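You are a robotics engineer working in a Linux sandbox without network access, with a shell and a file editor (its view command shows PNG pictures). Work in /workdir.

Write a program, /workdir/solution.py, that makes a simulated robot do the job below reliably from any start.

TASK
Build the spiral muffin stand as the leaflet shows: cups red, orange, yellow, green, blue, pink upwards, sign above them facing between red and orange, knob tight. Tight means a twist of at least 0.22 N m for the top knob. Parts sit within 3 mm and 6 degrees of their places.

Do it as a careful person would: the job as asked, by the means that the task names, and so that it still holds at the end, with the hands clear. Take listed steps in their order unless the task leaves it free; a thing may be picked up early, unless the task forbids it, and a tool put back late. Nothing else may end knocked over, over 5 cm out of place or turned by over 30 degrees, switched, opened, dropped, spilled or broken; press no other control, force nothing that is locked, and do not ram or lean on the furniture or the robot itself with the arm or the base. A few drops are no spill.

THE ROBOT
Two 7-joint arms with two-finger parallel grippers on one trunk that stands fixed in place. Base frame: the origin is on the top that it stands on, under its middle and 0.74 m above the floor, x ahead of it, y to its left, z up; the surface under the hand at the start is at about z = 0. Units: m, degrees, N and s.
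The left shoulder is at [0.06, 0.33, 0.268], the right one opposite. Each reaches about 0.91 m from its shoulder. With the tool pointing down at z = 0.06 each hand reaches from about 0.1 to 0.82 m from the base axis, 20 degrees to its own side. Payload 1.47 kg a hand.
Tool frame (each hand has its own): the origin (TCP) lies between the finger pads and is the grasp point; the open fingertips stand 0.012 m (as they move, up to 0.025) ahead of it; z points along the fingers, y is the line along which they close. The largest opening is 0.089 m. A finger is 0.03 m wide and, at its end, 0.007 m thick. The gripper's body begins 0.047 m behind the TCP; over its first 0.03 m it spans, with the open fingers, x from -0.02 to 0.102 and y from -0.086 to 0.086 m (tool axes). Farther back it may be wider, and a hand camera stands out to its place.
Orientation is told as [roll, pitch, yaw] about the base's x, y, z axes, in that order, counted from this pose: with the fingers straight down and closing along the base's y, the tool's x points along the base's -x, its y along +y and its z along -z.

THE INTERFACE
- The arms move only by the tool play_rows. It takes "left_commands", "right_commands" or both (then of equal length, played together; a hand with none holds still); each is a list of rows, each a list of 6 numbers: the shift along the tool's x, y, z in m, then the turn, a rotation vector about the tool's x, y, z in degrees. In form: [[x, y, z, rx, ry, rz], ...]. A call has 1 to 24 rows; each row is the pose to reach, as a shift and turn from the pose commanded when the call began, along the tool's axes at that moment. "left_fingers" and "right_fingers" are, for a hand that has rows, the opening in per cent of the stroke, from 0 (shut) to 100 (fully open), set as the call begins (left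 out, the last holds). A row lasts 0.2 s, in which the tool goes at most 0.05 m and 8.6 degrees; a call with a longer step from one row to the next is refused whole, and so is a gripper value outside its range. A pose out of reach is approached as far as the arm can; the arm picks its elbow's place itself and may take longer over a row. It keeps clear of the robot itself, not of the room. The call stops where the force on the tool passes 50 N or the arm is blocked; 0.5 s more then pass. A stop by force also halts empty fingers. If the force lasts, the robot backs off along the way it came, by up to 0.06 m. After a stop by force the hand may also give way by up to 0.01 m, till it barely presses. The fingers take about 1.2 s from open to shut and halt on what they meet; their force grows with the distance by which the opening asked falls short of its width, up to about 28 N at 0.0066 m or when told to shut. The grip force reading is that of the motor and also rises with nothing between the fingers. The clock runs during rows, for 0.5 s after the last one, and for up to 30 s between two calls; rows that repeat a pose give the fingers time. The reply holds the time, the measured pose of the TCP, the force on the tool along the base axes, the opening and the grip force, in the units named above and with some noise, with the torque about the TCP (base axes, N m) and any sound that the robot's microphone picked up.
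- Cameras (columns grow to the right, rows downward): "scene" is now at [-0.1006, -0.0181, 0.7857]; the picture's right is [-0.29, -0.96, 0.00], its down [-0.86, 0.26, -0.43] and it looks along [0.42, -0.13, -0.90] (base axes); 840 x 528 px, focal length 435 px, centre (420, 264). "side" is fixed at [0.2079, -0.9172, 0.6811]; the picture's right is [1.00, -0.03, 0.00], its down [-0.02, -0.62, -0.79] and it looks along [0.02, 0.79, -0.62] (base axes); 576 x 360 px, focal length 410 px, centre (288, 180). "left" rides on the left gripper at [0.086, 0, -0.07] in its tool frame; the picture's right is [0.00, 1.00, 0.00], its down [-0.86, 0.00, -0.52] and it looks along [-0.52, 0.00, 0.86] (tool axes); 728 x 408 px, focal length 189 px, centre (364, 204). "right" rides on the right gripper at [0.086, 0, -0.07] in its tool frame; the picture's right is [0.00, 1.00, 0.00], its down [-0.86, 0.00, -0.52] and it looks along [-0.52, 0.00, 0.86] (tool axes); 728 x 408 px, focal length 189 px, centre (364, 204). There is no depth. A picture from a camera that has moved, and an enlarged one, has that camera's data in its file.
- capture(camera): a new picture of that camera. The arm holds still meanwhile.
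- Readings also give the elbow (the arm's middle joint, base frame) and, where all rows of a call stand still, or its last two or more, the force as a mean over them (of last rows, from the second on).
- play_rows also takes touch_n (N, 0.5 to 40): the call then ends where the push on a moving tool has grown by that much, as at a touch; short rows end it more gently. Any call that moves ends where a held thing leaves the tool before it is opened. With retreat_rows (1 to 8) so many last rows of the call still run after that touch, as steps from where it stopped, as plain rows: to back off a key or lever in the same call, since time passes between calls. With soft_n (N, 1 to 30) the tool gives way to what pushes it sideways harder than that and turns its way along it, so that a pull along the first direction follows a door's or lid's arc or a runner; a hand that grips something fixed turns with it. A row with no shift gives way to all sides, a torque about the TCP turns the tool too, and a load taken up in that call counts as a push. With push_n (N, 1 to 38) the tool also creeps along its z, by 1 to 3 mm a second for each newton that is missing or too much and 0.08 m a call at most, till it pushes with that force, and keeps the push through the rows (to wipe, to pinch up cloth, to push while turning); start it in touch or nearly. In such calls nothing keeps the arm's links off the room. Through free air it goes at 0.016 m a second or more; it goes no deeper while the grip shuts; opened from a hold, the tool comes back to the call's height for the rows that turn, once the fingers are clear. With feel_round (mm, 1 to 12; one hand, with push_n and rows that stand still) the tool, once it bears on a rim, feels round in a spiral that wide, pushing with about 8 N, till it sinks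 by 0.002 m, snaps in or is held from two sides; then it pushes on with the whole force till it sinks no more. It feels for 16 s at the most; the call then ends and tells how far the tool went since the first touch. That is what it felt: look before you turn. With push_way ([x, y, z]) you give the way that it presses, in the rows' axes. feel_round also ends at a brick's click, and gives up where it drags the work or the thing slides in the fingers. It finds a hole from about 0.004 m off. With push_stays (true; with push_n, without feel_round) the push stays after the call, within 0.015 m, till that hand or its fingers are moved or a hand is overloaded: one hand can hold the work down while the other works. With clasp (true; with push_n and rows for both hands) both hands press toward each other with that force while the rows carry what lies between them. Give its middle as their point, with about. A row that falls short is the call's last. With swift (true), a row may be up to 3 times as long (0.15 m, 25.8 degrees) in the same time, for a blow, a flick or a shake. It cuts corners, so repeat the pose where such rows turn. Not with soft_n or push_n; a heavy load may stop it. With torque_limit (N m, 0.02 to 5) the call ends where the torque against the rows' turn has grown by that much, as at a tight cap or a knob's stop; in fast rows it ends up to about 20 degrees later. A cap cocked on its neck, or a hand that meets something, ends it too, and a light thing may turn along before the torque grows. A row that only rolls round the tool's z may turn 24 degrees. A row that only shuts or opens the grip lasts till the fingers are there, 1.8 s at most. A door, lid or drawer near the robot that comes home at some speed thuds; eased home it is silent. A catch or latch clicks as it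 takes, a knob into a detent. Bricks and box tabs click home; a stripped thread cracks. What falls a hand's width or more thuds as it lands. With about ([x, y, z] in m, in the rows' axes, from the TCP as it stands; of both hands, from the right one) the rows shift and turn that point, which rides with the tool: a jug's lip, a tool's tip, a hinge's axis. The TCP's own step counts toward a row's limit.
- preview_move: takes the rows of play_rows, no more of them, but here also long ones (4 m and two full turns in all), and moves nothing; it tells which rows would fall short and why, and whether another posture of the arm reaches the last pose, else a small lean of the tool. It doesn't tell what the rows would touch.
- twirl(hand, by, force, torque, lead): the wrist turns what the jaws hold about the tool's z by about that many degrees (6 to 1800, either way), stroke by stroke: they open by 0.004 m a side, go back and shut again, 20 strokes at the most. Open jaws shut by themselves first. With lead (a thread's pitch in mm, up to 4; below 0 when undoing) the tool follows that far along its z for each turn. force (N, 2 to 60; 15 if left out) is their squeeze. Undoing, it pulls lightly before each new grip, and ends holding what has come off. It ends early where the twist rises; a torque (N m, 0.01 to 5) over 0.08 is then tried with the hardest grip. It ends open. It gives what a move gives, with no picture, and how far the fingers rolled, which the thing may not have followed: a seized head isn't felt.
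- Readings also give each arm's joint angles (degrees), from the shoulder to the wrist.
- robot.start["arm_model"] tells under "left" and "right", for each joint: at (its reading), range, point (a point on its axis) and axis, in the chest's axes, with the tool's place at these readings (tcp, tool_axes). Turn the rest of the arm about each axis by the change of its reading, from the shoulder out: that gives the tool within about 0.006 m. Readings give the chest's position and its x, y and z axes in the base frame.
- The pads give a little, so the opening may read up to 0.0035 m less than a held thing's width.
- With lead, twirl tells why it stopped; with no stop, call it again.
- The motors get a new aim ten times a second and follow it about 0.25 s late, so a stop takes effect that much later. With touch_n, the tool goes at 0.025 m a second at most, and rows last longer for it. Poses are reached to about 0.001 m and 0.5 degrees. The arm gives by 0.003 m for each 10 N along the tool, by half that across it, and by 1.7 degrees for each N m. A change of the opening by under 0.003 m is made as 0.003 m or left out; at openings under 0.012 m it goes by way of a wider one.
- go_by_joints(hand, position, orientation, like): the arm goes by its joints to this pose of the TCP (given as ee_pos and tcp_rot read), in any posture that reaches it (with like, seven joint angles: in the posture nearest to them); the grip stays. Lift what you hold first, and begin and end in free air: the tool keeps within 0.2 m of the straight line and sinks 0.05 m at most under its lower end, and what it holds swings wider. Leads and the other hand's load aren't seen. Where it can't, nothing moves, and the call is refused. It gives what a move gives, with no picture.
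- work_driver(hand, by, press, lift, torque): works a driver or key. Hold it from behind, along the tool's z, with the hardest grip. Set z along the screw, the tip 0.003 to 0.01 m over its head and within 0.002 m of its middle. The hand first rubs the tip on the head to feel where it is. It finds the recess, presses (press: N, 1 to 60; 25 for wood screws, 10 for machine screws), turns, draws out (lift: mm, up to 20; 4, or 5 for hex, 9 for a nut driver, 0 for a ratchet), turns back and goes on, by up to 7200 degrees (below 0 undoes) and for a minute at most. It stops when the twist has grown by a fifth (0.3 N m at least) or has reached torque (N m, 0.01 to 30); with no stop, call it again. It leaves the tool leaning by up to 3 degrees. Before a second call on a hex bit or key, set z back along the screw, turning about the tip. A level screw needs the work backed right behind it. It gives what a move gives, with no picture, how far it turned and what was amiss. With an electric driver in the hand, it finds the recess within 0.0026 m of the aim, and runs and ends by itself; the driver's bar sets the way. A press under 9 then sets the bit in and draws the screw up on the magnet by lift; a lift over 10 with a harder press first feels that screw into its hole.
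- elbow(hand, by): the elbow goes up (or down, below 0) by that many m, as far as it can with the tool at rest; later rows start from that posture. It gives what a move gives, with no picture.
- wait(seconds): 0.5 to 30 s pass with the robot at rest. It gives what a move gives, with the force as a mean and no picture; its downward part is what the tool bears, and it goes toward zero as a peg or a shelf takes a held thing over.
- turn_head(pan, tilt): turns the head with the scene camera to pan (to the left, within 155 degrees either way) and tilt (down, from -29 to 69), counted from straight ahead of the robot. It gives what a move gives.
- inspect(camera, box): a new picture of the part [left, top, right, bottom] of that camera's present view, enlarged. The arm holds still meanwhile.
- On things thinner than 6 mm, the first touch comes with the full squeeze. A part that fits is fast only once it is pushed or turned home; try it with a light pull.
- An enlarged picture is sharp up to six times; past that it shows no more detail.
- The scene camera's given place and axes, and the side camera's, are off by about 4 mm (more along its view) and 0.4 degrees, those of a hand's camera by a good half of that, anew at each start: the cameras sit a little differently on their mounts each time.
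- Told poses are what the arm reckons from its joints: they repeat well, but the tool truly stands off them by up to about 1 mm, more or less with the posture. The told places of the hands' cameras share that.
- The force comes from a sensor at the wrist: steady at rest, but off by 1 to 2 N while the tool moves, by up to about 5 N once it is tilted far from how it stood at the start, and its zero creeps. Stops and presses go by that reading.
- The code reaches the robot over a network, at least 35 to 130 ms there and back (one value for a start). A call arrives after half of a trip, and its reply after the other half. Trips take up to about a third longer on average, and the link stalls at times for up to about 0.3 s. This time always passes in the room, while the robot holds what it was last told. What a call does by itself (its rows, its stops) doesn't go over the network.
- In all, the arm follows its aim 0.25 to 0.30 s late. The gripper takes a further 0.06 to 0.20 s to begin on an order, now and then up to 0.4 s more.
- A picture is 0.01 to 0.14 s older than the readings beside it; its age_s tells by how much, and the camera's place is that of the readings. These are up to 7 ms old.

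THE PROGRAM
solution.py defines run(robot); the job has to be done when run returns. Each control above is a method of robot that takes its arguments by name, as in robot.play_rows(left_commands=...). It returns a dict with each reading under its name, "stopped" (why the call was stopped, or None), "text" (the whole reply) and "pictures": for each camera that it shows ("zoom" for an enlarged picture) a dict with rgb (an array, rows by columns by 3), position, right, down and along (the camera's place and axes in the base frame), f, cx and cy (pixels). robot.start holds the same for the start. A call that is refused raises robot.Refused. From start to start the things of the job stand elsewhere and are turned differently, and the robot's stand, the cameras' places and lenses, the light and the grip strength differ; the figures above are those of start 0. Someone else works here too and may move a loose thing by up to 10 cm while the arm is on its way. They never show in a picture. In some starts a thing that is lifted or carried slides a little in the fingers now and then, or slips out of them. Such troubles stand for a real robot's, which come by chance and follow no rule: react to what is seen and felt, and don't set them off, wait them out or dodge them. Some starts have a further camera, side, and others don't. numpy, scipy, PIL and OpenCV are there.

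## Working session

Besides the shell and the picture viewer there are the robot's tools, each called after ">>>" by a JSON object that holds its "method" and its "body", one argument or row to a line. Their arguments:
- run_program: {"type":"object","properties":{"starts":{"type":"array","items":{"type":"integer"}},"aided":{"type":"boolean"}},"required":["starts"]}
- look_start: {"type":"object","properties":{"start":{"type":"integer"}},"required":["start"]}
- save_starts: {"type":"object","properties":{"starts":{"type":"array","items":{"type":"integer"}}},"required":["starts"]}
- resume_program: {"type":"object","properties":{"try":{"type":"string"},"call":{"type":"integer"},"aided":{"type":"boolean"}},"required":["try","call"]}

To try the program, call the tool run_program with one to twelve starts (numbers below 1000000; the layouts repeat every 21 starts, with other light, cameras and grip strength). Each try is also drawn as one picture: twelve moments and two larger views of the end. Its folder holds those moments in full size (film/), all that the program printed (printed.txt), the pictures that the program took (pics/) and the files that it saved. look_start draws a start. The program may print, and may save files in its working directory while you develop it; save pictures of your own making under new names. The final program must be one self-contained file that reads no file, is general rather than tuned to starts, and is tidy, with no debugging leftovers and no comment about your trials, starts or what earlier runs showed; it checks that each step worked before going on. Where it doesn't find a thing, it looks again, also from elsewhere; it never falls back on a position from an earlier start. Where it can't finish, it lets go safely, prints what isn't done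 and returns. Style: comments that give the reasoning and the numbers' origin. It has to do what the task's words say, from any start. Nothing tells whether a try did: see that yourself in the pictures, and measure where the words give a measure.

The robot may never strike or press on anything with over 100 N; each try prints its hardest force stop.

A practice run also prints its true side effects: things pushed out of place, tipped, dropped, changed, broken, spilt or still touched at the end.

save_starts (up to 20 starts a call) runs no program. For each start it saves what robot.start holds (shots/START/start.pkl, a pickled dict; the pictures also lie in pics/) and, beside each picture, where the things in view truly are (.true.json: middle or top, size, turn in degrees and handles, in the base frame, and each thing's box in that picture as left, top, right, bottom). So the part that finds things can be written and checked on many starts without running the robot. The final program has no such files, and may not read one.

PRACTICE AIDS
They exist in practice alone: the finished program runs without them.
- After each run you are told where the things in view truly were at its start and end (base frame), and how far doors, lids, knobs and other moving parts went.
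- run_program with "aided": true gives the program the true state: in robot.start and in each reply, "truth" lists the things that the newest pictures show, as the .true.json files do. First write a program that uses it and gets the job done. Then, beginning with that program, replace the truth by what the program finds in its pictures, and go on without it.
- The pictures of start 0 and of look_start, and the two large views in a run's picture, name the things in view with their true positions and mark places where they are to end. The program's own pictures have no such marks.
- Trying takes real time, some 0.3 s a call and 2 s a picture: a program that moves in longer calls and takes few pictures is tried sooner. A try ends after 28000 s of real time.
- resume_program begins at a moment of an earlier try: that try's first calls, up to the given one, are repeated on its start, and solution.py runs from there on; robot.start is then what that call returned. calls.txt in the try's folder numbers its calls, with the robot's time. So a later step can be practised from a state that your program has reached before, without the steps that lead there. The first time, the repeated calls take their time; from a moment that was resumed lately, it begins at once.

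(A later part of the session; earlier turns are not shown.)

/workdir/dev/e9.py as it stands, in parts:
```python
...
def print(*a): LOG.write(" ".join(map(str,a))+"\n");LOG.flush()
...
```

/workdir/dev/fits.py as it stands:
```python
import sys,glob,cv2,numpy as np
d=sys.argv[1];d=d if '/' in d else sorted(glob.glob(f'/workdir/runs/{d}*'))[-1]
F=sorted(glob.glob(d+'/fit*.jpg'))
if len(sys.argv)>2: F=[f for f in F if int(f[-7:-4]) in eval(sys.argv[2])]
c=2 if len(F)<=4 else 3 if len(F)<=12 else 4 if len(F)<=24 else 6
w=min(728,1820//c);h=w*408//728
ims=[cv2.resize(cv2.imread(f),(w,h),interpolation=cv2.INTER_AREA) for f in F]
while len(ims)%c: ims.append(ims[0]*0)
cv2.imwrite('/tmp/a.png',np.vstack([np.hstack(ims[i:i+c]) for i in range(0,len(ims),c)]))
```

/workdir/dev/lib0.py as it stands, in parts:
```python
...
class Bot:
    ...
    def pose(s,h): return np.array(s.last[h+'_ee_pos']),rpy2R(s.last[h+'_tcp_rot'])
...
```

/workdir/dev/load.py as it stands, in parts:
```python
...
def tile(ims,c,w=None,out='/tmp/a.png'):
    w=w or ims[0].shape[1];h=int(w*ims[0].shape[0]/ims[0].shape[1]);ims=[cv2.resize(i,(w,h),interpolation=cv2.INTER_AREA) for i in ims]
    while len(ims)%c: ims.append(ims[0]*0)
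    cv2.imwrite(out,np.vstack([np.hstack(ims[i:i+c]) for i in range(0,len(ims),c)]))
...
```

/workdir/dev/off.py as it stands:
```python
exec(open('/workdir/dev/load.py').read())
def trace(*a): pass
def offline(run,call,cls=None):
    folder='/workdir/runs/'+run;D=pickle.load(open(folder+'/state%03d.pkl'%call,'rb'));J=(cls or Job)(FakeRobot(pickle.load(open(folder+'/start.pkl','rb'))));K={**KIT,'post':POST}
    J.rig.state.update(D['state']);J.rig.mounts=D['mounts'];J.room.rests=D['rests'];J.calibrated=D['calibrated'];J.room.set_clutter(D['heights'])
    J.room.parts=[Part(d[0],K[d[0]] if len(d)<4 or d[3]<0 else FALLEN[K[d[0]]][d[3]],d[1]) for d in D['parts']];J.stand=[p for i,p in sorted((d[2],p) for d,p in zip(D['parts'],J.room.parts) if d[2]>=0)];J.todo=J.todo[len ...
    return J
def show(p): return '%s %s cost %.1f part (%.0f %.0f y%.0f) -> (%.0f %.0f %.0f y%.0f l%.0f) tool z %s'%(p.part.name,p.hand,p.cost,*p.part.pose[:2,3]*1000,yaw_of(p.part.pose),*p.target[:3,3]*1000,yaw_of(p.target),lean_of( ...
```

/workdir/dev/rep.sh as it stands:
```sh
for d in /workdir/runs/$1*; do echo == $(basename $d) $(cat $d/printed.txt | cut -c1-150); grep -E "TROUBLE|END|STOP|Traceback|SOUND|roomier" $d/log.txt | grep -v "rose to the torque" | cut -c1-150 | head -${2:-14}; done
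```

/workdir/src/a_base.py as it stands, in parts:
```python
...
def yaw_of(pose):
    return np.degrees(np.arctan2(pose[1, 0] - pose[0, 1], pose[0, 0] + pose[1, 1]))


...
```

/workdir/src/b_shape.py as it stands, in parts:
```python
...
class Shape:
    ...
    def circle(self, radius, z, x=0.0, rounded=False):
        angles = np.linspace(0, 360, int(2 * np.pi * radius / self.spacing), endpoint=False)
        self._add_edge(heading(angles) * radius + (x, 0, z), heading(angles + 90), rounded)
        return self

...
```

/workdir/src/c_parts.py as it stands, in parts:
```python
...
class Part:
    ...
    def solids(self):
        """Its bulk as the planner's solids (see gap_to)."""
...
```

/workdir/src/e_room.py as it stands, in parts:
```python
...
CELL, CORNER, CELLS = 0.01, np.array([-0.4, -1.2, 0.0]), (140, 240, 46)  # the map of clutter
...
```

>>> {"method": "run_program", "body": {
  "starts": [50,60,37,48,71,81,63,66,70,75,77,82]
}}

```text
start 50: the program ran to its end; ended at 1328 s after 885 calls; force stops 0; side effects: none; picture: runs/040_start50/film.png
truly, at the start (base frame, m): stand foot middle [0.29, -0.1, 0.122], turned -90.0 degrees; thick collar middle [0.41, 0.077, 0.009], turned 101.0 degrees; stand arm middle [0.269, 0.088, 0.013], turned 117.0 degrees; red muffin cup middle [0.312, -0.403, 0.014], turned 0.0 degrees; stand arm middle [0.446, -0.038, 0.013], turned -104.0 degrees; orange muffin cup middle [0.443, 0.22, 0.014], turned -17.0 degrees; stand arm middle [0.05, 0.116, 0.013], turned -147.0 degrees; yellow muffin cup middle [0.41, -0.42, 0.014], turned -99.0 degrees; stand arm middle [0.087, -0.496, 0.013], turned -30.0 degrees; green muffin cup middle [0.182, 0.209, 0.014], turned -71.0 degrees; stand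 arm middle [0.201, -0.277, 0.013], turned -95.0 degrees; blue muffin cup middle [0.223, -0.411, 0.014], turned -98.0 degrees; stand arm middle [0.288, -0.277, 0.013], turned -72.0 degrees; pink muffin cup middle [0.325, 0.205, 0.014], turned -97.0 degrees; name sign middle [0.448, -0.296, 0.013], turned -91.0 degrees; thin collar middle [0.168, -0.158, 0.004], turned 62.0 degrees
truly, at the end (base frame, m): stand foot middle [0.29, -0.1, 0.122], turned -90.0 degrees; thick collar middle [0.29, -0.1, 0.031], turned 90.0 degrees; stand arm middle [0.326, -0.079, 0.079], turned 31.0 degrees; red muffin cup middle [0.364, -0.142, 0.061], turned -16.0 degrees; stand arm middle [0.254, -0.08, 0.13], turned 150.0 degrees; orange muffin cup middle [0.363, -0.057, 0.087], turned 164.0 degrees; stand arm middle [0.326, -0.121, 0.053], turned -30.0 degrees; yellow muffin cup middle [0.289, -0.015, 0.113], turned -10.0 degrees; stand arm middle [0.254, -0.121, 0.156], turned -150.0 degrees; green muffin cup middle [0.217, -0.058, 0.138], turned 19.0 degrees; stand arm middle [0.29, -0.059, 0.104], turned 90.0 degrees; blue muffin cup middle [0.217, -0.142, 0.164], turned -159.0 degrees; stand arm middle [0.29, -0.142, 0.182], turned -90.0 degrees; pink muffin cup middle [0.29, -0.185, 0.19], turned -157.0 degrees; name sign middle [0.292, -0.1, 0.208], turned 89.0 degrees; thin collar middle [0.29, -0.1, 0.224], turned -151.0 degrees
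The muffin stand is built.

start 60: the program ran to its end; ended at 1321 s after 900 calls; force stops 0; side effects: none; picture: runs/040_start60/film.png
truly, at the start (base frame, m): stand foot middle [0.29, 0.0, 0.122], turned -90.0 degrees; thick collar middle [0.129, -0.071, 0.009], turned 46.0 degrees; stand arm middle [0.127, 0.217, 0.013], turned 48.0 degrees; red muffin cup middle [0.314, -0.347, 0.014], turned -93.0 degrees; stand arm middle [0.238, 0.173, 0.013], turned 71.0 degrees; orange muffin cup middle [0.413, 0.309, 0.014], turned 91.0 degrees; stand arm middle [0.344, 0.167, 0.013], turned 110.0 degrees; yellow muffin cup middle [0.485, -0.271, 0.014], turned -80.0 degrees; stand arm middle [0.101, 0.028, 0.013], turned 76.0 degrees; green muffin cup middle [0.196, 0.32, 0.014], turned -93.0 degrees; stand arm middle [0.471, -0.052, 0.013], turned -179.0 degrees; blue muffin cup middle [0.159, -0.232, 0.014], turned -96.0 degrees; stand arm middle [0.249, -0.167, 0.013], turned -77.0 degrees; pink muffin cup middle [0.327, 0.334, 0.014], turned -84.0 degrees; name sign middle [0.409, -0.177, 0.013], turned -86.0 degrees; thin collar middle [0.17, 0.032, 0.004], turned -159.0 degrees
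truly, at the end (base frame, m): stand foot middle [0.29, 0.0, 0.122], turned -90.0 degrees; thick collar middle [0.29, 0.0, 0.031], turned 30.0 degrees; stand arm middle [0.254, 0.02, 0.13], turned 150.0 degrees; red muffin cup middle [0.363, -0.043, 0.061], turned 176.0 degrees; stand arm middle [0.29, 0.041, 0.105], turned 90.0 degrees; orange muffin cup middle [0.363, 0.042, 0.087], turned -74.0 degrees; stand arm middle [0.326, 0.021, 0.079], turned 30.0 degrees; yellow muffin cup middle [0.29, 0.085, 0.113], turned -23.0 degrees; stand arm middle [0.29, -0.041, 0.182], turned -90.0 degrees; green muffin cup middle [0.216, 0.042, 0.138], turned 87.0 degrees; stand arm middle [0.326, -0.021, 0.053], turned -30.0 degrees; blue muffin cup middle [0.216, -0.043, 0.164], turned 113.0 degrees; stand arm middle [0.254, -0.021, 0.156], turned -150.0 degrees; pink muffin cup middle [0.29, -0.085, 0.19], turned -56.0 degrees; name sign middle [0.292, 0.0, 0.208], turned 90.0 degrees; thin collar middle [0.29, 0.0, 0.225], turned 150.0 degrees
The muffin stand is built.

start 37: the program ran to its end; ended at 1163 s after 782 calls; force stops 0; side effects: none; picture: runs/040_start37/film.png
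truly, at the start (base frame, m): stand foot middle [0.24, -0.221, 0.122], turned 87.0 degrees; thick collar middle [0.21, 0.032, 0.009], turned 96.0 degrees; stand arm middle [0.162, -0.064, 0.013], turned -132.0 degrees; red muffin cup middle [0.312, -0.506, 0.014], turned -77.0 degrees; stand arm middle [0.287, -0.051, 0.013], turned 63.0 degrees; orange muffin cup middle [0.472, 0.059, 0.014], turned 6.0 degrees; stand arm middle [0.383, -0.079, 0.013], turned 85.0 degrees; yellow muffin cup middle [0.472, -0.355, 0.014], turned -53.0 degrees; stand arm middle [0.494, -0.259, 0.013], turned -24.0 degrees; green muffin cup middle [0.12, 0.075, 0.014], turned 107.0 degrees; stand arm middle [0.111, -0.465, 0.013], turned -176.0 degrees; blue muffin cup middle [0.227, -0.521, 0.014], turned -102.0 degrees; stand arm middle [0.254, -0.384, 0.013], turned -156.0 degrees; pink muffin cup middle [0.282, 0.159, 0.014], turned 69.0 degrees; name sign middle [0.364, -0.395, 0.013], turned -71.0 degrees; thin collar middle [0.455, -0.106, 0.004], turned -23.0 degrees
truly, at the end (base frame, m): stand foot middle [0.24, -0.221, 0.122], turned 87.0 degrees; thick collar middle [0.24, -0.221, 0.031], turned 147.0 degrees; stand arm middle [0.238, -0.262, 0.053], turned -93.0 degrees; red muffin cup middle [0.236, -0.306, 0.061], turned -125.0 degrees; stand arm middle [0.275, -0.243, 0.079], turned -33.0 degrees; orange muffin cup middle [0.312, -0.267, 0.087], turned -177.0 degrees; stand arm middle [0.277, -0.202, 0.104], turned 27.0 degrees; yellow muffin cup middle [0.316, -0.182, 0.112], turned -26.0 degrees; stand arm middle [0.242, -0.18, 0.13], turned 87.0 degrees; green muffin cup middle [0.244, -0.136, 0.138], turned 161.0 degrees; stand arm middle [0.205, -0.199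, 0.156], turned 147.0 degrees; blue muffin cup middle [0.169, -0.175, 0.164], turned 1.0 degrees; stand arm middle [0.203, -0.24, 0.182], turned -153.0 degrees; pink muffin cup middle [0.165, -0.259, 0.19], turned -77.0 degrees; name sign middle [0.241, -0.223, 0.208], turned 26.0 degrees; thin collar middle [0.24, -0.221, 0.224], turned -34.0 degrees
The muffin stand is built.

start 48: the program ran to its end; ended at 1404 s after 911 calls; force stops 0; side effects: none; picture: runs/040_start48/film.png
truly, at the start (base frame, m): stand foot middle [0.229, 0.098, 0.122], turned 175.0 degrees; thick collar middle [0.053, 0.217, 0.009], turned 4.0 degrees; stand arm middle [0.254, 0.242, 0.013], turned 175.0 degrees; red muffin cup middle [0.309, -0.19, 0.014], turned -101.0 degrees; stand arm middle [0.488, 0.256, 0.013], turned -49.0 degrees; orange muffin cup middle [0.439, 0.41, 0.014], turned 70.0 degrees; stand arm middle [0.395, 0.238, 0.013], turned 90.0 degrees; yellow muffin cup middle [0.417, -0.26, 0.014], turned 61.0 degrees; stand arm middle [0.144, -0.07, 0.013], turned 140.0 degrees; green muffin cup middle [0.18, 0.391, 0.014], turned -60.0 degrees; stand arm middle [0.111, -0.198, 0.013], turned -149.0 degrees; blue muffin cup middle [0.222, -0.182, 0.014], turned -104.0 degrees; stand arm middle [0.292, -0.056, 0.013], turned 148.0 degrees; pink muffin cup middle [0.328, 0.423, 0.014], turned 99.0 degrees; name sign middle [0.427, -0.127, 0.013], turned -101.0 degrees; thin collar middle [0.427, 0.041, 0.004], turned 104.0 degrees
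truly, at the end (base frame, m): stand foot middle [0.229, 0.098, 0.122], turned 175.0 degrees; thick collar middle [0.23, 0.098, 0.031], turned 115.0 degrees; stand arm middle [0.206, 0.064, 0.053], turned -125.0 degrees; red muffin cup middle [0.18, 0.029, 0.061], turned 133.0 degrees; stand arm middle [0.247, 0.06, 0.079], turned -65.0 degrees; orange muffin cup middle [0.265, 0.021, 0.087], turned -55.0 degrees; stand arm middle [0.271, 0.095, 0.105], turned -5.0 degrees; yellow muffin cup middle [0.314, 0.091, 0.113], turned 70.0 degrees; stand arm middle [0.212, 0.136, 0.156], turned 115.0 degrees; green muffin cup middle [0.278, 0.168, 0.138], turned -110.0 degrees; stand arm middle [0.188, 0.101, 0.182], turned 175.0 degrees; blue muffin cup middle [0.193, 0.175, 0.164], turned 161.0 degrees; stand arm middle [0.253, 0.132, 0.13], turned 55.0 degrees; pink muffin cup middle [0.145, 0.105, 0.19], turned 7.0 degrees; name sign middle [0.23, 0.096, 0.208], turned -5.0 degrees; thin collar middle [0.23, 0.097, 0.224], turned 115.0 degrees
The muffin stand is built.

start 71: the program ran to its end; ended at 1317 s after 862 calls; force stops 0; side effects: none; picture: runs/040_start71/film.png
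truly, at the start (base frame, m): stand foot middle [0.29, -0.1, 0.122], turned -90.0 degrees; thick collar middle [0.409, 0.077, 0.009], turned 101.0 degrees; stand arm middle [0.269, 0.088, 0.013], turned 117.0 degrees; red muffin cup middle [0.312, -0.403, 0.014], turned 0.0 degrees; stand arm middle [0.446, -0.038, 0.013], turned -104.0 degrees; orange muffin cup middle [0.443, 0.22, 0.014], turned -17.0 degrees; stand arm middle [0.05, 0.116, 0.013], turned -147.0 degrees; yellow muffin cup middle [0.41, -0.419, 0.014], turned -99.0 degrees; stand arm middle [0.087, -0.496, 0.013], turned -30.0 degrees; green muffin cup middle [0.182, 0.209, 0.014], turned -71.0 degrees; stand arm middle [0.201, -0.277, 0.013], turned -95.0 degrees; blue muffin cup middle [0.223, -0.411, 0.014], turned -98.0 degrees; stand arm middle [0.288, -0.277, 0.013], turned -72.0 degrees; pink muffin cup middle [0.325, 0.205, 0.014], turned -97.0 degrees; name sign middle [0.448, -0.296, 0.013], turned -91.0 degrees; thin collar middle [0.168, -0.158, 0.004], turned 62.0 degrees
truly, at the end (base frame, m): stand foot middle [0.29, -0.1, 0.122], turned -90.0 degrees; thick collar middle [0.29, -0.1, 0.031], turned -92.0 degrees; stand arm middle [0.326, -0.079, 0.079], turned 30.0 degrees; red muffin cup middle [0.364, -0.142, 0.061], turned -30.0 degrees; stand arm middle [0.29, -0.059, 0.105], turned 90.0 degrees; orange muffin cup middle [0.363, -0.057, 0.087], turned -46.0 degrees; stand arm middle [0.326, -0.121, 0.053], turned -30.0 degrees; yellow muffin cup middle [0.29, -0.015, 0.113], turned -9.0 degrees; stand arm middle [0.254, -0.121, 0.156], turned -150.0 degrees; green muffin cup middle [0.217, -0.058, 0.138], turned 19.0 degrees; stand arm middle [0.254, -0.079, 0.13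], turned 150.0 degrees; blue muffin cup middle [0.217, -0.142, 0.164], turned -158.0 degrees; stand arm middle [0.29, -0.141, 0.182], turned -90.0 degrees; pink muffin cup middle [0.29, -0.185, 0.19], turned -156.0 degrees; name sign middle [0.292, -0.1, 0.208], turned 90.0 degrees; thin collar middle [0.29, -0.1, 0.225], turned -151.0 degrees
The muffin stand is built.

start 81: the program ran to its end; ended at 1460 s after 963 calls; force stops 0; side effects: none; picture: runs/040_start81/film.png
truly, at the start (base frame, m): stand foot middle [0.29, 0.0, 0.122], turned -90.0 degrees; thick collar middle [0.129, -0.071, 0.009], turned 46.0 degrees; stand arm middle [0.127, 0.217, 0.013], turned 48.0 degrees; red muffin cup middle [0.314, -0.347, 0.014], turned -93.0 degrees; stand arm middle [0.238, 0.173, 0.013], turned 71.0 degrees; orange muffin cup middle [0.413, 0.309, 0.014], turned 91.0 degrees; stand arm middle [0.344, 0.167, 0.013], turned 110.0 degrees; yellow muffin cup middle [0.485, -0.271, 0.014], turned -80.0 degrees; stand arm middle [0.101, 0.028, 0.013], turned 76.0 degrees; green muffin cup middle [0.196, 0.32, 0.014], turned -93.0 degrees; stand arm middle [0.471, -0.051, 0.013], turned -179.0 degrees; blue muffin cup middle [0.159, -0.232, 0.014], turned -96.0 degrees; stand arm middle [0.249, -0.167, 0.013], turned -77.0 degrees; pink muffin cup middle [0.327, 0.334, 0.014], turned -84.0 degrees; name sign middle [0.41, -0.177, 0.013], turned -86.0 degrees; thin collar middle [0.17, 0.032, 0.004], turned -159.0 degrees
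truly, at the end (base frame, m): stand foot middle [0.29, 0.0, 0.122], turned -90.0 degrees; thick collar middle [0.29, 0.0, 0.031], turned 29.0 degrees; stand arm middle [0.254, 0.021, 0.13], turned 150.0 degrees; red muffin cup middle [0.363, -0.043, 0.061], turned 161.0 degrees; stand arm middle [0.29, 0.041, 0.105], turned 90.0 degrees; orange muffin cup middle [0.364, 0.042, 0.087], turned -75.0 degrees; stand arm middle [0.326, 0.02, 0.079], turned 29.0 degrees; yellow muffin cup middle [0.291, 0.085, 0.113], turned -19.0 degrees; stand arm middle [0.29, -0.041, 0.182], turned -90.0 degrees; green muffin cup middle [0.217, 0.043, 0.138], turned 80.0 degrees; stand arm middle [0.326, -0.021, 0.053], turned -31.0 degrees; blue muffin cup middle [0.217, -0.042, 0.164], turned 114.0 degrees; stand arm middle [0.254, -0.021, 0.156], turned -150.0 degrees; pink muffin cup middle [0.29, -0.084, 0.19], turned -60.0 degrees; name sign middle [0.292, 0.0, 0.208], turned 90.0 degrees; thin collar middle [0.29, 0.0, 0.224], turned 150.0 degrees
The muffin stand is built.

start 63: the program ran to its end; ended at 1196 s after 805 calls; force stops 0; side effects: none; picture: runs/040_start63/film.png
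truly, at the start (base frame, m): stand foot middle [0.276, -0.091, 0.122], turned -3.0 degrees; thick collar middle [0.065, -0.074, 0.009], turned -3.0 degrees; stand arm middle [0.418, 0.253, 0.013], turned 44.0 degrees; red muffin cup middle [0.216, -0.301, 0.014], turned -96.0 degrees; stand arm middle [0.141, 0.1, 0.013], turned 32.0 degrees; orange muffin cup middle [0.439, 0.074, 0.014], turned -65.0 degrees; stand arm middle [0.319, 0.068, 0.013], turned 173.0 degrees; yellow muffin cup middle [0.492, -0.334, 0.014], turned -85.0 degrees; stand arm middle [0.12, -0.455, 0.013], turned -148.0 degrees; green muffin cup middle [0.138, 0.212, 0.014], turned -113.0 degrees; stand arm middle [0.471, -0.162, 0.013], turned 110.0 degrees; blue muffin cup middle [0.238, -0.415, 0.014], turned -82.0 degrees; stand arm middle [0.309, -0.276, 0.013], turned -111.0 degrees; pink muffin cup middle [0.257, 0.162, 0.014], turned -94.0 degrees; name sign middle [0.386, -0.287, 0.013], turned -104.0 degrees; thin collar middle [0.25, 0.259, 0.004], turned 16.0 degrees
truly, at the end (base frame, m): stand foot middle [0.276, -0.091, 0.122], turned -3.0 degrees; thick collar middle [0.275, -0.091, 0.031], turned 58.0 degrees; stand arm middle [0.256, -0.054, 0.13], turned 117.0 degrees; red muffin cup middle [0.315, -0.165, 0.061], turned -129.0 degrees; stand arm middle [0.317, -0.092, 0.079], turned -2.0 degrees; orange muffin cup middle [0.36, -0.094, 0.087], turned -52.0 degrees; stand arm middle [0.297, -0.056, 0.105], turned 58.0 degrees; yellow muffin cup middle [0.321, -0.019, 0.113], turned -27.0 degrees; stand arm middle [0.234, -0.089, 0.156], turned 177.0 degrees; green muffin cup middle [0.236, -0.015, 0.138], turned 109.0 degrees; stand arm middle [0.295, -0.127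, 0.053], turned -62.0 degrees; blue muffin cup middle [0.191, -0.087, 0.164], turned -10.0 degrees; stand arm middle [0.253, -0.126, 0.182], turned -123.0 degrees; pink muffin cup middle [0.23, -0.162, 0.19], turned -157.0 degrees; name sign middle [0.277, -0.091, 0.208], turned 57.0 degrees; thin collar middle [0.276, -0.09, 0.225], turned -4.0 degrees
The muffin stand is built.

start 66: the program ran to its end; ended at 1276 s after 878 calls; force stops 0; side effects: none; picture: runs/040_start66/film.png
truly, at the start (base frame, m): stand foot middle [0.325, 0.221, 0.122], turned 5.0 degrees; thick collar middle [0.463, -0.052, 0.009], turned 99.0 degrees; stand arm middle [0.15, 0.287, 0.013], turned 89.0 degrees; red muffin cup middle [0.304, -0.202, 0.014], turned -104.0 degrees; stand arm middle [0.154, 0.051, 0.013], turned 3.0 degrees; orange muffin cup middle [0.402, 0.361, 0.014], turned -75.0 degrees; stand arm middle [0.46, 0.119, 0.013], turned -75.0 degrees; yellow muffin cup middle [0.419, -0.217, 0.014], turned -96.0 degrees; stand arm middle [0.283, -0.08, 0.013], turned -33.0 degrees; green muffin cup middle [0.153, 0.429, 0.014], turned -89.0 degrees; stand arm middle [0.192, -0.269, 0.013], turned -166.0 degrees; blue muffin cup middle [0.13, -0.094, 0.014], turned -121.0 degrees; stand arm middle [0.292, 0.056, 0.013], turned -43.0 degrees; pink muffin cup middle [0.241, 0.376, 0.014], turned -59.0 degrees; name sign middle [0.376, -0.076, 0.013], turned 100.0 degrees; thin collar middle [0.144, 0.194, 0.004], turned -45.0 degrees
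truly, at the end (base frame, m): stand foot middle [0.325, 0.221, 0.122], turned 5.0 degrees; thick collar middle [0.325, 0.221, 0.031], turned 66.0 degrees; stand arm middle [0.342, 0.259, 0.13], turned 66.0 degrees; red muffin cup middle [0.291, 0.143, 0.061], turned 141.0 degrees; stand arm middle [0.301, 0.255, 0.156], turned 125.0 degrees; orange muffin cup middle [0.375, 0.152, 0.087], turned 170.0 degrees; stand arm middle [0.284, 0.218, 0.182], turned -175.0 degrees; yellow muffin cup middle [0.41, 0.23, 0.113], turned -29.0 degrees; stand arm middle [0.349, 0.188, 0.079], turned -54.0 degrees; green muffin cup middle [0.36, 0.299, 0.138], turned -82.0 degrees; stand arm middle [0.366, 0.226, 0.104], turned 6.0 degrees; blue muffin cup middle [0.276, 0.291, 0.164], turned -42.0 degrees; stand arm middle [0.308, 0.183, 0.053], turned -114.0 degrees; pink muffin cup middle [0.24, 0.214, 0.19], turned 140.0 degrees; name sign middle [0.326, 0.22, 0.207], turned 5.0 degrees; thin collar middle [0.325, 0.221, 0.224], turned 5.0 degrees
The muffin stand is built.

start 70: the program ran to its end; ended at 907 s after 544 calls; force stops 0; side effects: none; picture: runs/040_start70/film.png
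truly, at the start (base frame, m): stand foot middle [0.29, 0.2, 0.122], turned -90.0 degrees; thick collar middle [0.482, 0.161, 0.009], turned -81.0 degrees; stand arm middle [0.134, 0.427, 0.013], turned 175.0 degrees; red muffin cup middle [0.307, -0.145, 0.014], turned -90.0 degrees; stand arm middle [0.178, 0.334, 0.013], turned -164.0 degrees; orange muffin cup middle [0.43, 0.486, 0.014], turned -52.0 degrees; stand arm middle [0.443, 0.254, 0.013], turned -58.0 degrees; yellow muffin cup middle [0.413, -0.021, 0.014], turned -108.0 degrees; stand arm middle [0.113, 0.207, 0.013], turned 78.0 degrees; green muffin cup middle [0.154, 0.501, 0.014], turned -101.0 degrees; stand arm middle [0.176, 0.022, 0.013], turned -55.0 degrees; blue muffin cup middle [0.091, -0.085, 0.014], turned -99.0 degrees; stand arm middle [0.286, 0.03, 0.013], turned -80.0 degrees; pink muffin cup middle [0.332, 0.461, 0.014], turned -76.0 degrees; name sign middle [0.533, 0.083, 0.013], turned 40.0 degrees; thin collar middle [0.339, 0.585, 0.004], turned 25.0 degrees
truly, at the end (base frame, m): stand foot middle [0.29, 0.2, 0.122], turned -90.0 degrees; thick collar middle [0.29, 0.2, 0.031], turned -90.0 degrees; stand arm middle [0.29, 0.241, 0.13], turned 90.0 degrees; red muffin cup middle [0.307, -0.145, 0.014], turned -90.0 degrees; stand arm middle [0.29, 0.159, 0.053], turned -90.0 degrees; orange muffin cup middle [0.43, 0.486, 0.014], turned -52.0 degrees; stand arm middle [0.254, 0.22, 0.156], turned 150.0 degrees; yellow muffin cup middle [0.413, -0.021, 0.014], turned -108.0 degrees; stand arm middle [0.326, 0.221, 0.104], turned 30.0 degrees; green muffin cup middle [0.154, 0.501, 0.014], turned -101.0 degrees; stand arm middle [0.326, 0.179, 0.079], turned -30.0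 degrees; blue muffin cup middle [0.091, -0.085, 0.014], turned -99.0 degrees; stand arm middle [0.297, 0.051, 0.013], turned -78.0 degrees; pink muffin cup middle [0.332, 0.461, 0.014], turned -76.0 degrees; name sign middle [0.533, 0.083, 0.013], turned 40.0 degrees; thin collar middle [0.339, 0.585, 0.004], turned 25.0 degrees
Gave up: no hand can take the arm to its place. Not done: arm, red cup, orange cup, yellow cup, green cup, blue cup, pink cup, sign, thin collar, knob.

start 75: the program ran to its end; ended at 1391 s after 912 calls; force stops 0; side effects: none; picture: runs/040_start75/film.png
truly, at the start (base frame, m): stand foot middle [0.146, 0.014, 0.122], turned 90.0 degrees; thick collar middle [0.286, 0.105, 0.009], turned 99.0 degrees; stand arm middle [0.21, 0.189, 0.013], turned 110.0 degrees; red muffin cup middle [0.315, -0.341, 0.014], turned -25.0 degrees; stand arm middle [0.063, 0.213, 0.013], turned -151.0 degrees; orange muffin cup middle [0.403, 0.345, 0.014], turned 56.0 degrees; stand arm middle [0.434, 0.189, 0.013], turned 97.0 degrees; yellow muffin cup middle [0.528, -0.224, 0.014], turned -91.0 degrees; stand arm middle [0.185, -0.397, 0.013], turned 139.0 degrees; green muffin cup middle [0.314, 0.189, 0.014], turned -91.0 degrees; stand arm middle [0.272, -0.17, 0.013], turned -118.0 degrees; blue muffin cup middle [0.169, -0.197, 0.014], turned -66.0 degrees; stand arm middle [0.29, -0.006, 0.013], turned 60.0 degrees; pink muffin cup middle [0.276, 0.311, 0.014], turned -65.0 degrees; name sign middle [0.467, -0.087, 0.013], turned -86.0 degrees; thin collar middle [0.461, -0.174, 0.004], turned 162.0 degrees
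truly, at the end (base frame, m): stand foot middle [0.146, 0.014, 0.122], turned 89.0 degrees; thick collar middle [0.146, 0.014, 0.031], turned -150.0 degrees; stand arm middle [0.146, 0.056, 0.13], turned 90.0 degrees; red muffin cup middle [0.145, -0.07, 0.061], turned -117.0 degrees; stand arm middle [0.11, -0.006, 0.182], turned -151.0 degrees; orange muffin cup middle [0.219, -0.029, 0.087], turned 100.0 degrees; stand arm middle [0.182, 0.035, 0.105], turned 29.0 degrees; yellow muffin cup middle [0.219, 0.056, 0.113], turned -46.0 degrees; stand arm middle [0.11, 0.035, 0.156], turned 149.0 degrees; green muffin cup middle [0.146, 0.099, 0.138], turned -91.0 degrees; stand arm middle [0.145, -0.027, 0.053], turned -91.0 degrees; blue muffin cup middle [0.073, 0.057, 0.164], turned -63.0 degrees; stand arm middle [0.181, -0.006, 0.079], turned -31.0 degrees; pink muffin cup middle [0.072, -0.027, 0.19], turned -17.0 degrees; name sign middle [0.147, 0.013, 0.208], turned 29.0 degrees; thin collar middle [0.146, 0.014, 0.225], turned 149.0 degrees
The muffin stand is built.

start 77: the program ran to its end; ended at 1436 s after 954 calls; force stops 0; side effects: none; picture: runs/040_start77/film.png
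truly, at the start (base frame, m): stand foot middle [0.289, -0.201, 0.122], turned -90.0 degrees; thick collar middle [0.431, 0.153, 0.009], turned 94.0 degrees; stand arm middle [0.116, -0.036, 0.013], turned 14.0 degrees; red muffin cup middle [0.321, -0.505, 0.014], turned -81.0 degrees; stand arm middle [0.168, -0.173, 0.013], turned 90.0 degrees; orange muffin cup middle [0.411, 0.068, 0.014], turned -117.0 degrees; stand arm middle [0.279, -0.033, 0.013], turned 68.0 degrees; yellow muffin cup middle [0.401, -0.509, 0.014], turned -92.0 degrees; stand arm middle [0.202, -0.398, 0.013], turned 150.0 degrees; green muffin cup middle [0.213, 0.134, 0.014], turned 71.0 degrees; stand arm middle [0.495, -0.483, 0.013], turned -52.0 degrees; blue muffin cup middle [0.083, -0.447, 0.014], turned -60.0 degrees; stand arm middle [0.322, -0.37, 0.013], turned -94.0 degrees; pink muffin cup middle [0.318, 0.134, 0.014], turned -109.0 degrees; name sign middle [0.467, -0.29, 0.013], turned -94.0 degrees; thin collar middle [0.467, -0.031, 0.004], turned -77.0 degrees
truly, at the end (base frame, m): stand foot middle [0.289, -0.201, 0.122], turned -90.0 degrees; thick collar middle [0.29, -0.201, 0.031], turned -91.0 degrees; stand arm middle [0.253, -0.221, 0.182], turned -151.0 degrees; red muffin cup middle [0.29, -0.286, 0.061], turned -112.0 degrees; stand arm middle [0.289, -0.242, 0.053], turned -90.0 degrees; orange muffin cup middle [0.363, -0.243, 0.087], turned 93.0 degrees; stand arm middle [0.325, -0.18, 0.105], turned 30.0 degrees; yellow muffin cup middle [0.363, -0.159, 0.113], turned -76.0 degrees; stand arm middle [0.289, -0.16, 0.13], turned 90.0 degrees; green muffin cup middle [0.289, -0.116, 0.138], turned 146.0 degrees; stand arm middle [0.325, -0.222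, 0.079], turned -30.0 degrees; blue muffin cup middle [0.216, -0.158, 0.164], turned 105.0 degrees; stand arm middle [0.254, -0.18, 0.156], turned 149.0 degrees; pink muffin cup middle [0.215, -0.243, 0.19], turned -140.0 degrees; name sign middle [0.291, -0.202, 0.208], turned 29.0 degrees; thin collar middle [0.29, -0.201, 0.224], turned -91.0 degrees
The muffin stand is built.

start 82: the program ran to its end; ended at 1174 s after 796 calls; force stops 0; side effects: none; picture: runs/040_start82/film.png
truly, at the start (base frame, m): stand foot middle [0.268, -0.116, 0.122], turned -81.0 degrees; thick collar middle [0.39, 0.262, 0.009], turned 81.0 degrees; stand arm middle [0.196, 0.086, 0.013], turned -84.0 degrees; red muffin cup middle [0.3, -0.389, 0.014], turned -82.0 degrees; stand arm middle [0.079, 0.027, 0.013], turned -93.0 degrees; orange muffin cup middle [0.403, 0.052, 0.014], turned -71.0 degrees; stand arm middle [0.289, 0.067, 0.013], turned 60.0 degrees; yellow muffin cup middle [0.386, -0.43, 0.014], turned -103.0 degrees; stand arm middle [0.265, -0.276, 0.013], turned -38.0 degrees; green muffin cup middle [0.214, 0.197, 0.014], turned -83.0 degrees; stand arm middle [0.095, -0.164, 0.013], turned 143.0 degrees; blue muffin cup middle [0.184, -0.382, 0.014], turned -80.0 degrees; stand arm middle [0.483, -0.38, 0.013], turned -115.0 degrees; pink muffin cup middle [0.394, 0.144, 0.014], turned -104.0 degrees; name sign middle [0.36, -0.276, 0.013], turned -102.0 degrees; thin collar middle [0.417, -0.035, 0.004], turned 78.0 degrees
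truly, at the end (base frame, m): stand foot middle [0.268, -0.116, 0.122], turned -81.0 degrees; thick collar middle [0.268, -0.116, 0.031], turned 99.0 degrees; stand arm middle [0.261, -0.076, 0.104], turned 99.0 degrees; red muffin cup middle [0.347, -0.146, 0.061], turned -102.0 degrees; stand arm middle [0.275, -0.157, 0.182], turned -81.0 degrees; orange muffin cup middle [0.334, -0.062, 0.087], turned -136.0 degrees; stand arm middle [0.3, -0.09, 0.079], turned 39.0 degrees; yellow muffin cup middle [0.254, -0.032, 0.113], turned -17.0 degrees; stand arm middle [0.236, -0.143, 0.156], turned -141.0 degrees; green muffin cup middle [0.189, -0.086, 0.138], turned -13.0 degrees; stand arm middle [0.229, -0.102, 0.13], turned 159.0 degrees; blue muffin cup middle [0.203, -0.17, 0.164], turned -100.0 degrees; stand arm middle [0.307, -0.131, 0.053], turned -21.0 degrees; pink muffin cup middle [0.282, -0.2, 0.19], turned -141.0 degrees; name sign middle [0.27, -0.116, 0.208], turned 99.0 degrees; thin collar middle [0.269, -0.116, 0.224], turned 39.0 degrees
The muffin stand is built.
```

```bash
cd /workdir; sh dev/rep.sh 040 | cut -c1-200; cut -c1-230 runs/040_start70/log.txt | grep -v -e route -e feel -e "  run" -e "swing off" -e "in hand" -e "line up" -e gripped | awk '$1<720' | head -70; ls runs/040_start70/state*
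```

```text
== 040_start37 The muffin stand is built.
1163.2 #782 END real 2520 s
== 040_start48 The muffin stand is built.
 716.0 #506 TROUBLE the yellow cup does not lie as it was seen
 862.7 #611 TROUBLE the green cup does not go onto its peg
1404.3 #911 END real 2766 s
== 040_start50 The muffin stand is built.
1328.2 #885 END real 2740 s
== 040_start60 The muffin stand is built.
 698.2 #534 TROUBLE the yellow cup does not lie as it was seen
1320.5 #900 END real 2745 s
== 040_start63 The muffin stand is built.
1195.9 #805 END real 2391 s
== 040_start66 The muffin stand is built.
1276.3 #878 END real 2570 s
== 040_start70 Gave up: no hand can take the arm to its place. Not done: arm, red cup, orange cup, yellow cup, green cup, blue cup, pink cup, sign, thin collar, knob
 349.3 #217    STOP play_rows stopped in row 4 (left hand): the held thing left the tool; the commanded pose is now the measured one
 349.3 #217 TROUBLE the arm slipped out of the fingers
 664.6 #426 TROUBLE no hand can take the arm to its place
 683.8 #440 TROUBLE no hand can take the arm to its place
 711.8 #456 TROUBLE no hand can take the arm to its place
 742.9 #472 TROUBLE no hand can take the arm to its place
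 794.1 #496 TROUBLE no hand can take the arm to its place
 824.2 #509 TROUBLE no hand can take the arm to its place
 853.4 #525 TROUBLE no hand can take the arm to its place
 886.6 #541 TROUBLE no hand can take the arm to its place
 886.6 #541 Traceback (most recent call last):
 907.2 #544 END real 1579 s
== 040_start71 The muffin stand is built.
1316.6 #862 END real 2641 s
== 040_start75 The muffin stand is built.
 130.4 #99 TROUBLE the thick collar does not lie as it was seen
 255.2 #174    STOP play_rows stopped in row 4 (right hand): the held thing left the tool; the commanded pose is now the measured one
 255.2 #174 TROUBLE the arm slipped out of the fingers
 463.0 #302    STOP go_by_joints stopped (right hand): the held thing left the tool; the commanded pose is now the measured one
 463.0 #302 TROUBLE the right arm was stopped on its way: stopped (right hand): the held thing left the tool; the commanded pose is now the measured o
 684.0 #462 TROUBLE the right arm found no free way
1391.2 #912 END real 2839 s
== 040_start77 The muffin stand is built.
 319.7 #240 TROUBLE the right hand can't get down to its place
1090.3 #821 TROUBLE the knob does not lie as it was seen
1436.3 #954 END real 2834 s
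== 040_start81 The muffin stand is built.
 904.2 #648 TROUBLE the pink cup does not lie as it was seen
1044.7 #763 TROUBLE no hand can take the thin collar to its place
1137.9 #820    STOP play_rows stopped in row 4 (left hand): the held thing left the tool; the commanded pose is now the measured one
1137.9 #820 TROUBLE the thin collar slipped out of the fingers
1171.0 #850    STOP play_rows stopped in row 4 (right hand): the held thing left the tool; the commanded pose is now the measured one
1171.0 #850 TROUBLE the thin collar slipped out of the fingers
1459.6 #963 END real 2852 s
== 040_start82 The muffin stand is built.
1173.8 #796 END real 2416 s
  15.9 #13    watch left 0.5833 0.5262 1 0.7597 [-0.003 0.001]
  29.3 #30 calibrate left <289.7 200.1 0.0 y-30.5 l0.0> [904.31 812.92 936.79 mm 0.93 0.83 0.85] [-1.21 0.15 1.92 mm 0.23 -0.00 -0.03]
  47.2 #44    watch right 0.6758 0.6758 1 0.7301 [0 0]
  67.3 #65 calibrate right <289.5 200.1 0.0 y-30.0 l0.0> [817.81 765.42 902.57 mm 0.85 0.92 0.81] [0.07 1.09 5.50 mm 0.26 -0.07 -0.26]
 128.0 #85    watch scene 0 0.05033 0.01868 0 [0.0387 -0.0783]
 165.4 #110 stock 10 views; missing ['sign'] errors [] fallen []
 165.4 #110 spiral 0 [0.5, 0.5, 0.6, 1.4, 0.6, 0.4, 0.4]
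 165.4 #110 spiral 60 [0.5, 0.6, 1.5, 0.7, 0.4, 0.4, 0.4]
 165.4 #110 spiral 120 [0.9, 1.6, 0.7, 0.4, 0.4, 0.4, 0.4]
 165.4 #110 spiral 180 [2.5, 0.7, 0.5, 0.4, 0.5, 0.4, 0.4]
 165.4 #110 spiral 240 [0.8, 0.5, 0.4, 0.5, 0.6, 0.6, 0.4]
 165.4 #110 spiral 300 [0.5, 0.5, 0.5, 0.6, 0.8, 0.4, 0.4]
 165.4 #110 spiral 0 [0.5, 0.5, 0.5, 0.6, 0.8, 0.4, 0.4]
 165.4 #110 PLAN thick collar left 1.387 <480.6 161.7 0.0 y40.1 l0.0> grasp [-0.5947 -0.1593 -0.788]
 207.0 #119 locate thick collar <481.4 161.8 -0.6 y-81.5 l0.0> 0.967 needed 0.45 moved [0.03 0.85 -0.60 mm 0.00 0.00 -1.52] 
 209.6 #121 locate thick collar <481.1 161.7 -0.4 y-81.3 l0.0> 0.9706 needed 0.45 moved [0.08 -0.30 0.22 mm 0.00 0.00 0.19] 
 256.6 #156 seat thick collar [-0.26 0.09 0.29 mm -0.00 -0.17 -0.01] 0.9235 
 260.0 #157 PLAN arm left 3.425 <217.1 345.9 0.0 y-163.9 l0.0> grasp [0.4716 -0.3957 -0.788]
 271.0 #164 locate arm <217.0 346.4 -0.2 y-163.8 l0.0> 0.8407 needed 0.45 moved [-0.05 -0.46 -0.16 mm 0.00 0.00 0.12] 
 273.2 #166 locate arm <217.0 346.0 -0.2 y-163.8 l0.0> 0.8536 needed 0.45 moved [0.15 0.37 -0.03 mm 0.00 0.00 -0.04] 
 323.1 #202 seat arm [-0.30 -0.24 -0.06 mm 0.00 1.39 0.05] 0.8939 
 326.5 #203 PLAN arm left 1.647 <278.2 69.4 0.0 y-80.2 l0.0> grasp [-0.5332 0.3078 -0.788]
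 340.9 #212 locate arm <277.9 70.7 -0.5 y-80.3 l0.0> 0.7843 needed 0.45 moved [-1.32 0.01 -0.50 mm 0.00 0.00 -0.08] 
 343.3 #214 locate arm <277.9 70.8 -0.4 y-80.3 l0.0> 0.7902 needed 0.45 moved [-0.08 -0.00 0.11 mm 0.00 0.00 0.02] 
 349.3 #217    STOP play_rows stopped in row 4 (left hand): the held thing left the tool; the commanded pose is now the measured one
 349.3 #217 TROUBLE the arm slipped out of the fingers
 392.1 #243 stock 3 views; missing [] errors [] fallen []
 392.1 #243 spiral 0 [0.5, 0.5, 0.5, 0.6, 0.8, 0.4, 0.4]
 392.1 #243 PLAN arm left 1.623 <151.8 55.9 0.0 y-55.3 l0.0> grasp [-0.5332 -0.3078 -0.788]
 421.1 #253 locate arm <151.6 55.7 -0.3 y-55.3 l0.0> 0.8486 needed 0.45 moved [0.03 -0.29 -0.26 mm 0.00 0.00 -0.01] 
 423.5 #255 locate arm <151.4 55.8 -0.5 y-55.4 l0.0> 0.8974 needed 0.45 moved [-0.16 -0.05 -0.21 mm 0.00 0.00 -0.05] 
 469.0 #288 seat arm [-0.20 0.09 -0.01 mm -0.00 0.29 0.50] 0.8436 
 472.0 #289 PLAN arm left 1.781 <103.6 165.8 0.0 y77.8 l0.0> grasp [0.3957 0.4716 -0.788]
 482.6 #294    watch scene 0 0.05856 0.2938 0 [-0.0162 0.129]
 482.6 #296 locate arm <103.2 166.1 -0.3 y77.6 l0.0> 0.866 needed 0.45 moved [0.29 0.38 -0.33 mm 0.00 0.00 -0.23] 
 485.0 #298 locate arm <103.4 166.4 -0.2 y77.6 l0.0> 0.8043 needed 0.45 moved [0.25 -0.14 0.09 mm 0.00 0.00 -0.01] 
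 490.9 #302    watch scene 0 0.07203 0.2569 0 [-0.0131 0.129]
 529.8 #332 seat arm [-0.46 0.13 -0.30 mm -0.00 1.59 -0.10] 0.7852 
 532.6 #333 PLAN arm left 2.141 <175.7 423.9 0.0 y174.5 l0.0> grasp [0.6157 0 -0.788]
 542.9 #339 locate arm <175.0 423.4 -0.1 y174.8 l0.0> 0.8567 needed 0.45 moved [0.59 0.56 -0.13 mm 0.00 0.00 0.28] 
 545.4 #341 locate arm <174.7 423.4 -0.2 y174.8 l0.0> 0.8607 needed 0.45 moved [0.28 -0.01 -0.11 mm 0.00 0.00 0.01] 
 591.1 #376 seat arm [-0.12 -0.13 -0.14 mm 0.00 0.36 -0.23] 0.8743 
 593.6 #377 PLAN arm left 1.898 <419.6 289.7 0.0 y-58.4 l0.0> grasp [0.4716 -0.3957 -0.788]
 612.2 #387 locate arm <420.4 289.5 -0.2 y-58.3 l0.0> 0.9287 needed 0.45 moved [0.58 0.62 -0.16 mm 0.00 0.00 0.14] 
 614.7 #389 locate arm <420.4 289.5 -0.1 y-58.3 l0.0> 0.8657 needed 0.45 moved [-0.03 -0.02 0.05 mm 0.00 0.00 0.00] 
 662.3 #425 seat arm [-0.17 -0.04 -0.66 mm -0.00 1.25 0.48] 0.9118 
 664.6 #426 TROUBLE no hand can take the arm to its place
 683.8 #440 stock 3 views; missing [] errors [] fallen []
 683.8 #440 spiral 0 [0.5, 0.5, 0.5, 0.6, 0.8, 0.4, 0.4]
 683.8 #440 TROUBLE no hand can take the arm to its place
 711.8 #456 stock 2 views; missing [] errors [] fallen []
 711.8 #456 spiral 0 [0.5, 0.5, 0.5, 0.6, 0.8, 0.4, 0.4]
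 711.8 #456 TROUBLE no hand can take the arm to its place

runs/040_start70/state110.pkl
runs/040_start70/state157.pkl
runs/040_start70/state203.pkl
runs/040_start70/state243.pkl
runs/040_start70/state289.pkl
runs/040_start70/state333.pkl
runs/040_start70/state377.pkl
runs/040_start70/state426.pkl
runs/040_start70/state440.pkl
runs/040_start70/state456.pkl
runs/040_start70/state472.pkl
runs/040_start70/state496.pkl
runs/040_start70/state509.pkl
runs/040_start70/state525.pkl
runs/040_start70/state541.pkl
```

```bash
cd /workdir; grep -n -A3 -B3 "stock" runs/040_start70/log.txt | grep -c x; ls runs/040_start70/fit*.jpg | wc -l; python - <<'E'
exec(open('/workdir/dev/off.py').read())
ims=[]
for call in (110,243,426,440):
    J=offline('040_start70',call);H=J.room.heights
    im=np.full(H.shape+(3,),255,np.uint8);im[H>0]=(120,120,120);im[np.isinf(H)]=(60,60,60)
    im=cv2.resize(im,None,fx=5,fy=5,interpolation=cv2.INTER_NEAREST)
    for p in J.room.parts:
        for s in p.solids(): cv2.circle(im,(int((s[1]-CORNER[1])*500),int((s[0]-CORNER[0])*500)),int(s[3]*500),(0,0,255) if p not in J.stand else (255,0,0),1)
    ims.append(im[150:,300:][::-1,::-1].copy())
    print(call,[(p.name,(p.pose[:2,3]*1000).round().tolist(),round(yaw_of(p.pose))) for p in J.loose if p.name in('arm','sign')])
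tile(ims,2,out='/tmp/b.png')
E
python dev/fits.py 040_start70 "range(16,28)"
```

```text
0
91
110 [('arm', [420.0, 289.0], -59), ('arm', [217.0, 346.0], -164), ('arm', [278.0, 69.0], -80), ('arm', [104.0, 165.0], 78), ('arm', [176.0, 424.0], 175), ('arm', [151.0, 56.0], -55)]
243 [('arm', [176.0, 424.0], 175), ('arm', [420.0, 290.0], -58), ('arm', [289.0, 92.0], -79), ('arm', [152.0, 56.0], -55), ('arm', [104.0, 166.0], 78), ('sign', [531.0, 84.0], 82)]
426 [('arm', [289.0, 92.0], -79), ('sign', [531.0, 84.0], 82)]
440 [('arm', [289.0, 92.0], -79), ('sign', [532.0, 83.0], -49)]
```

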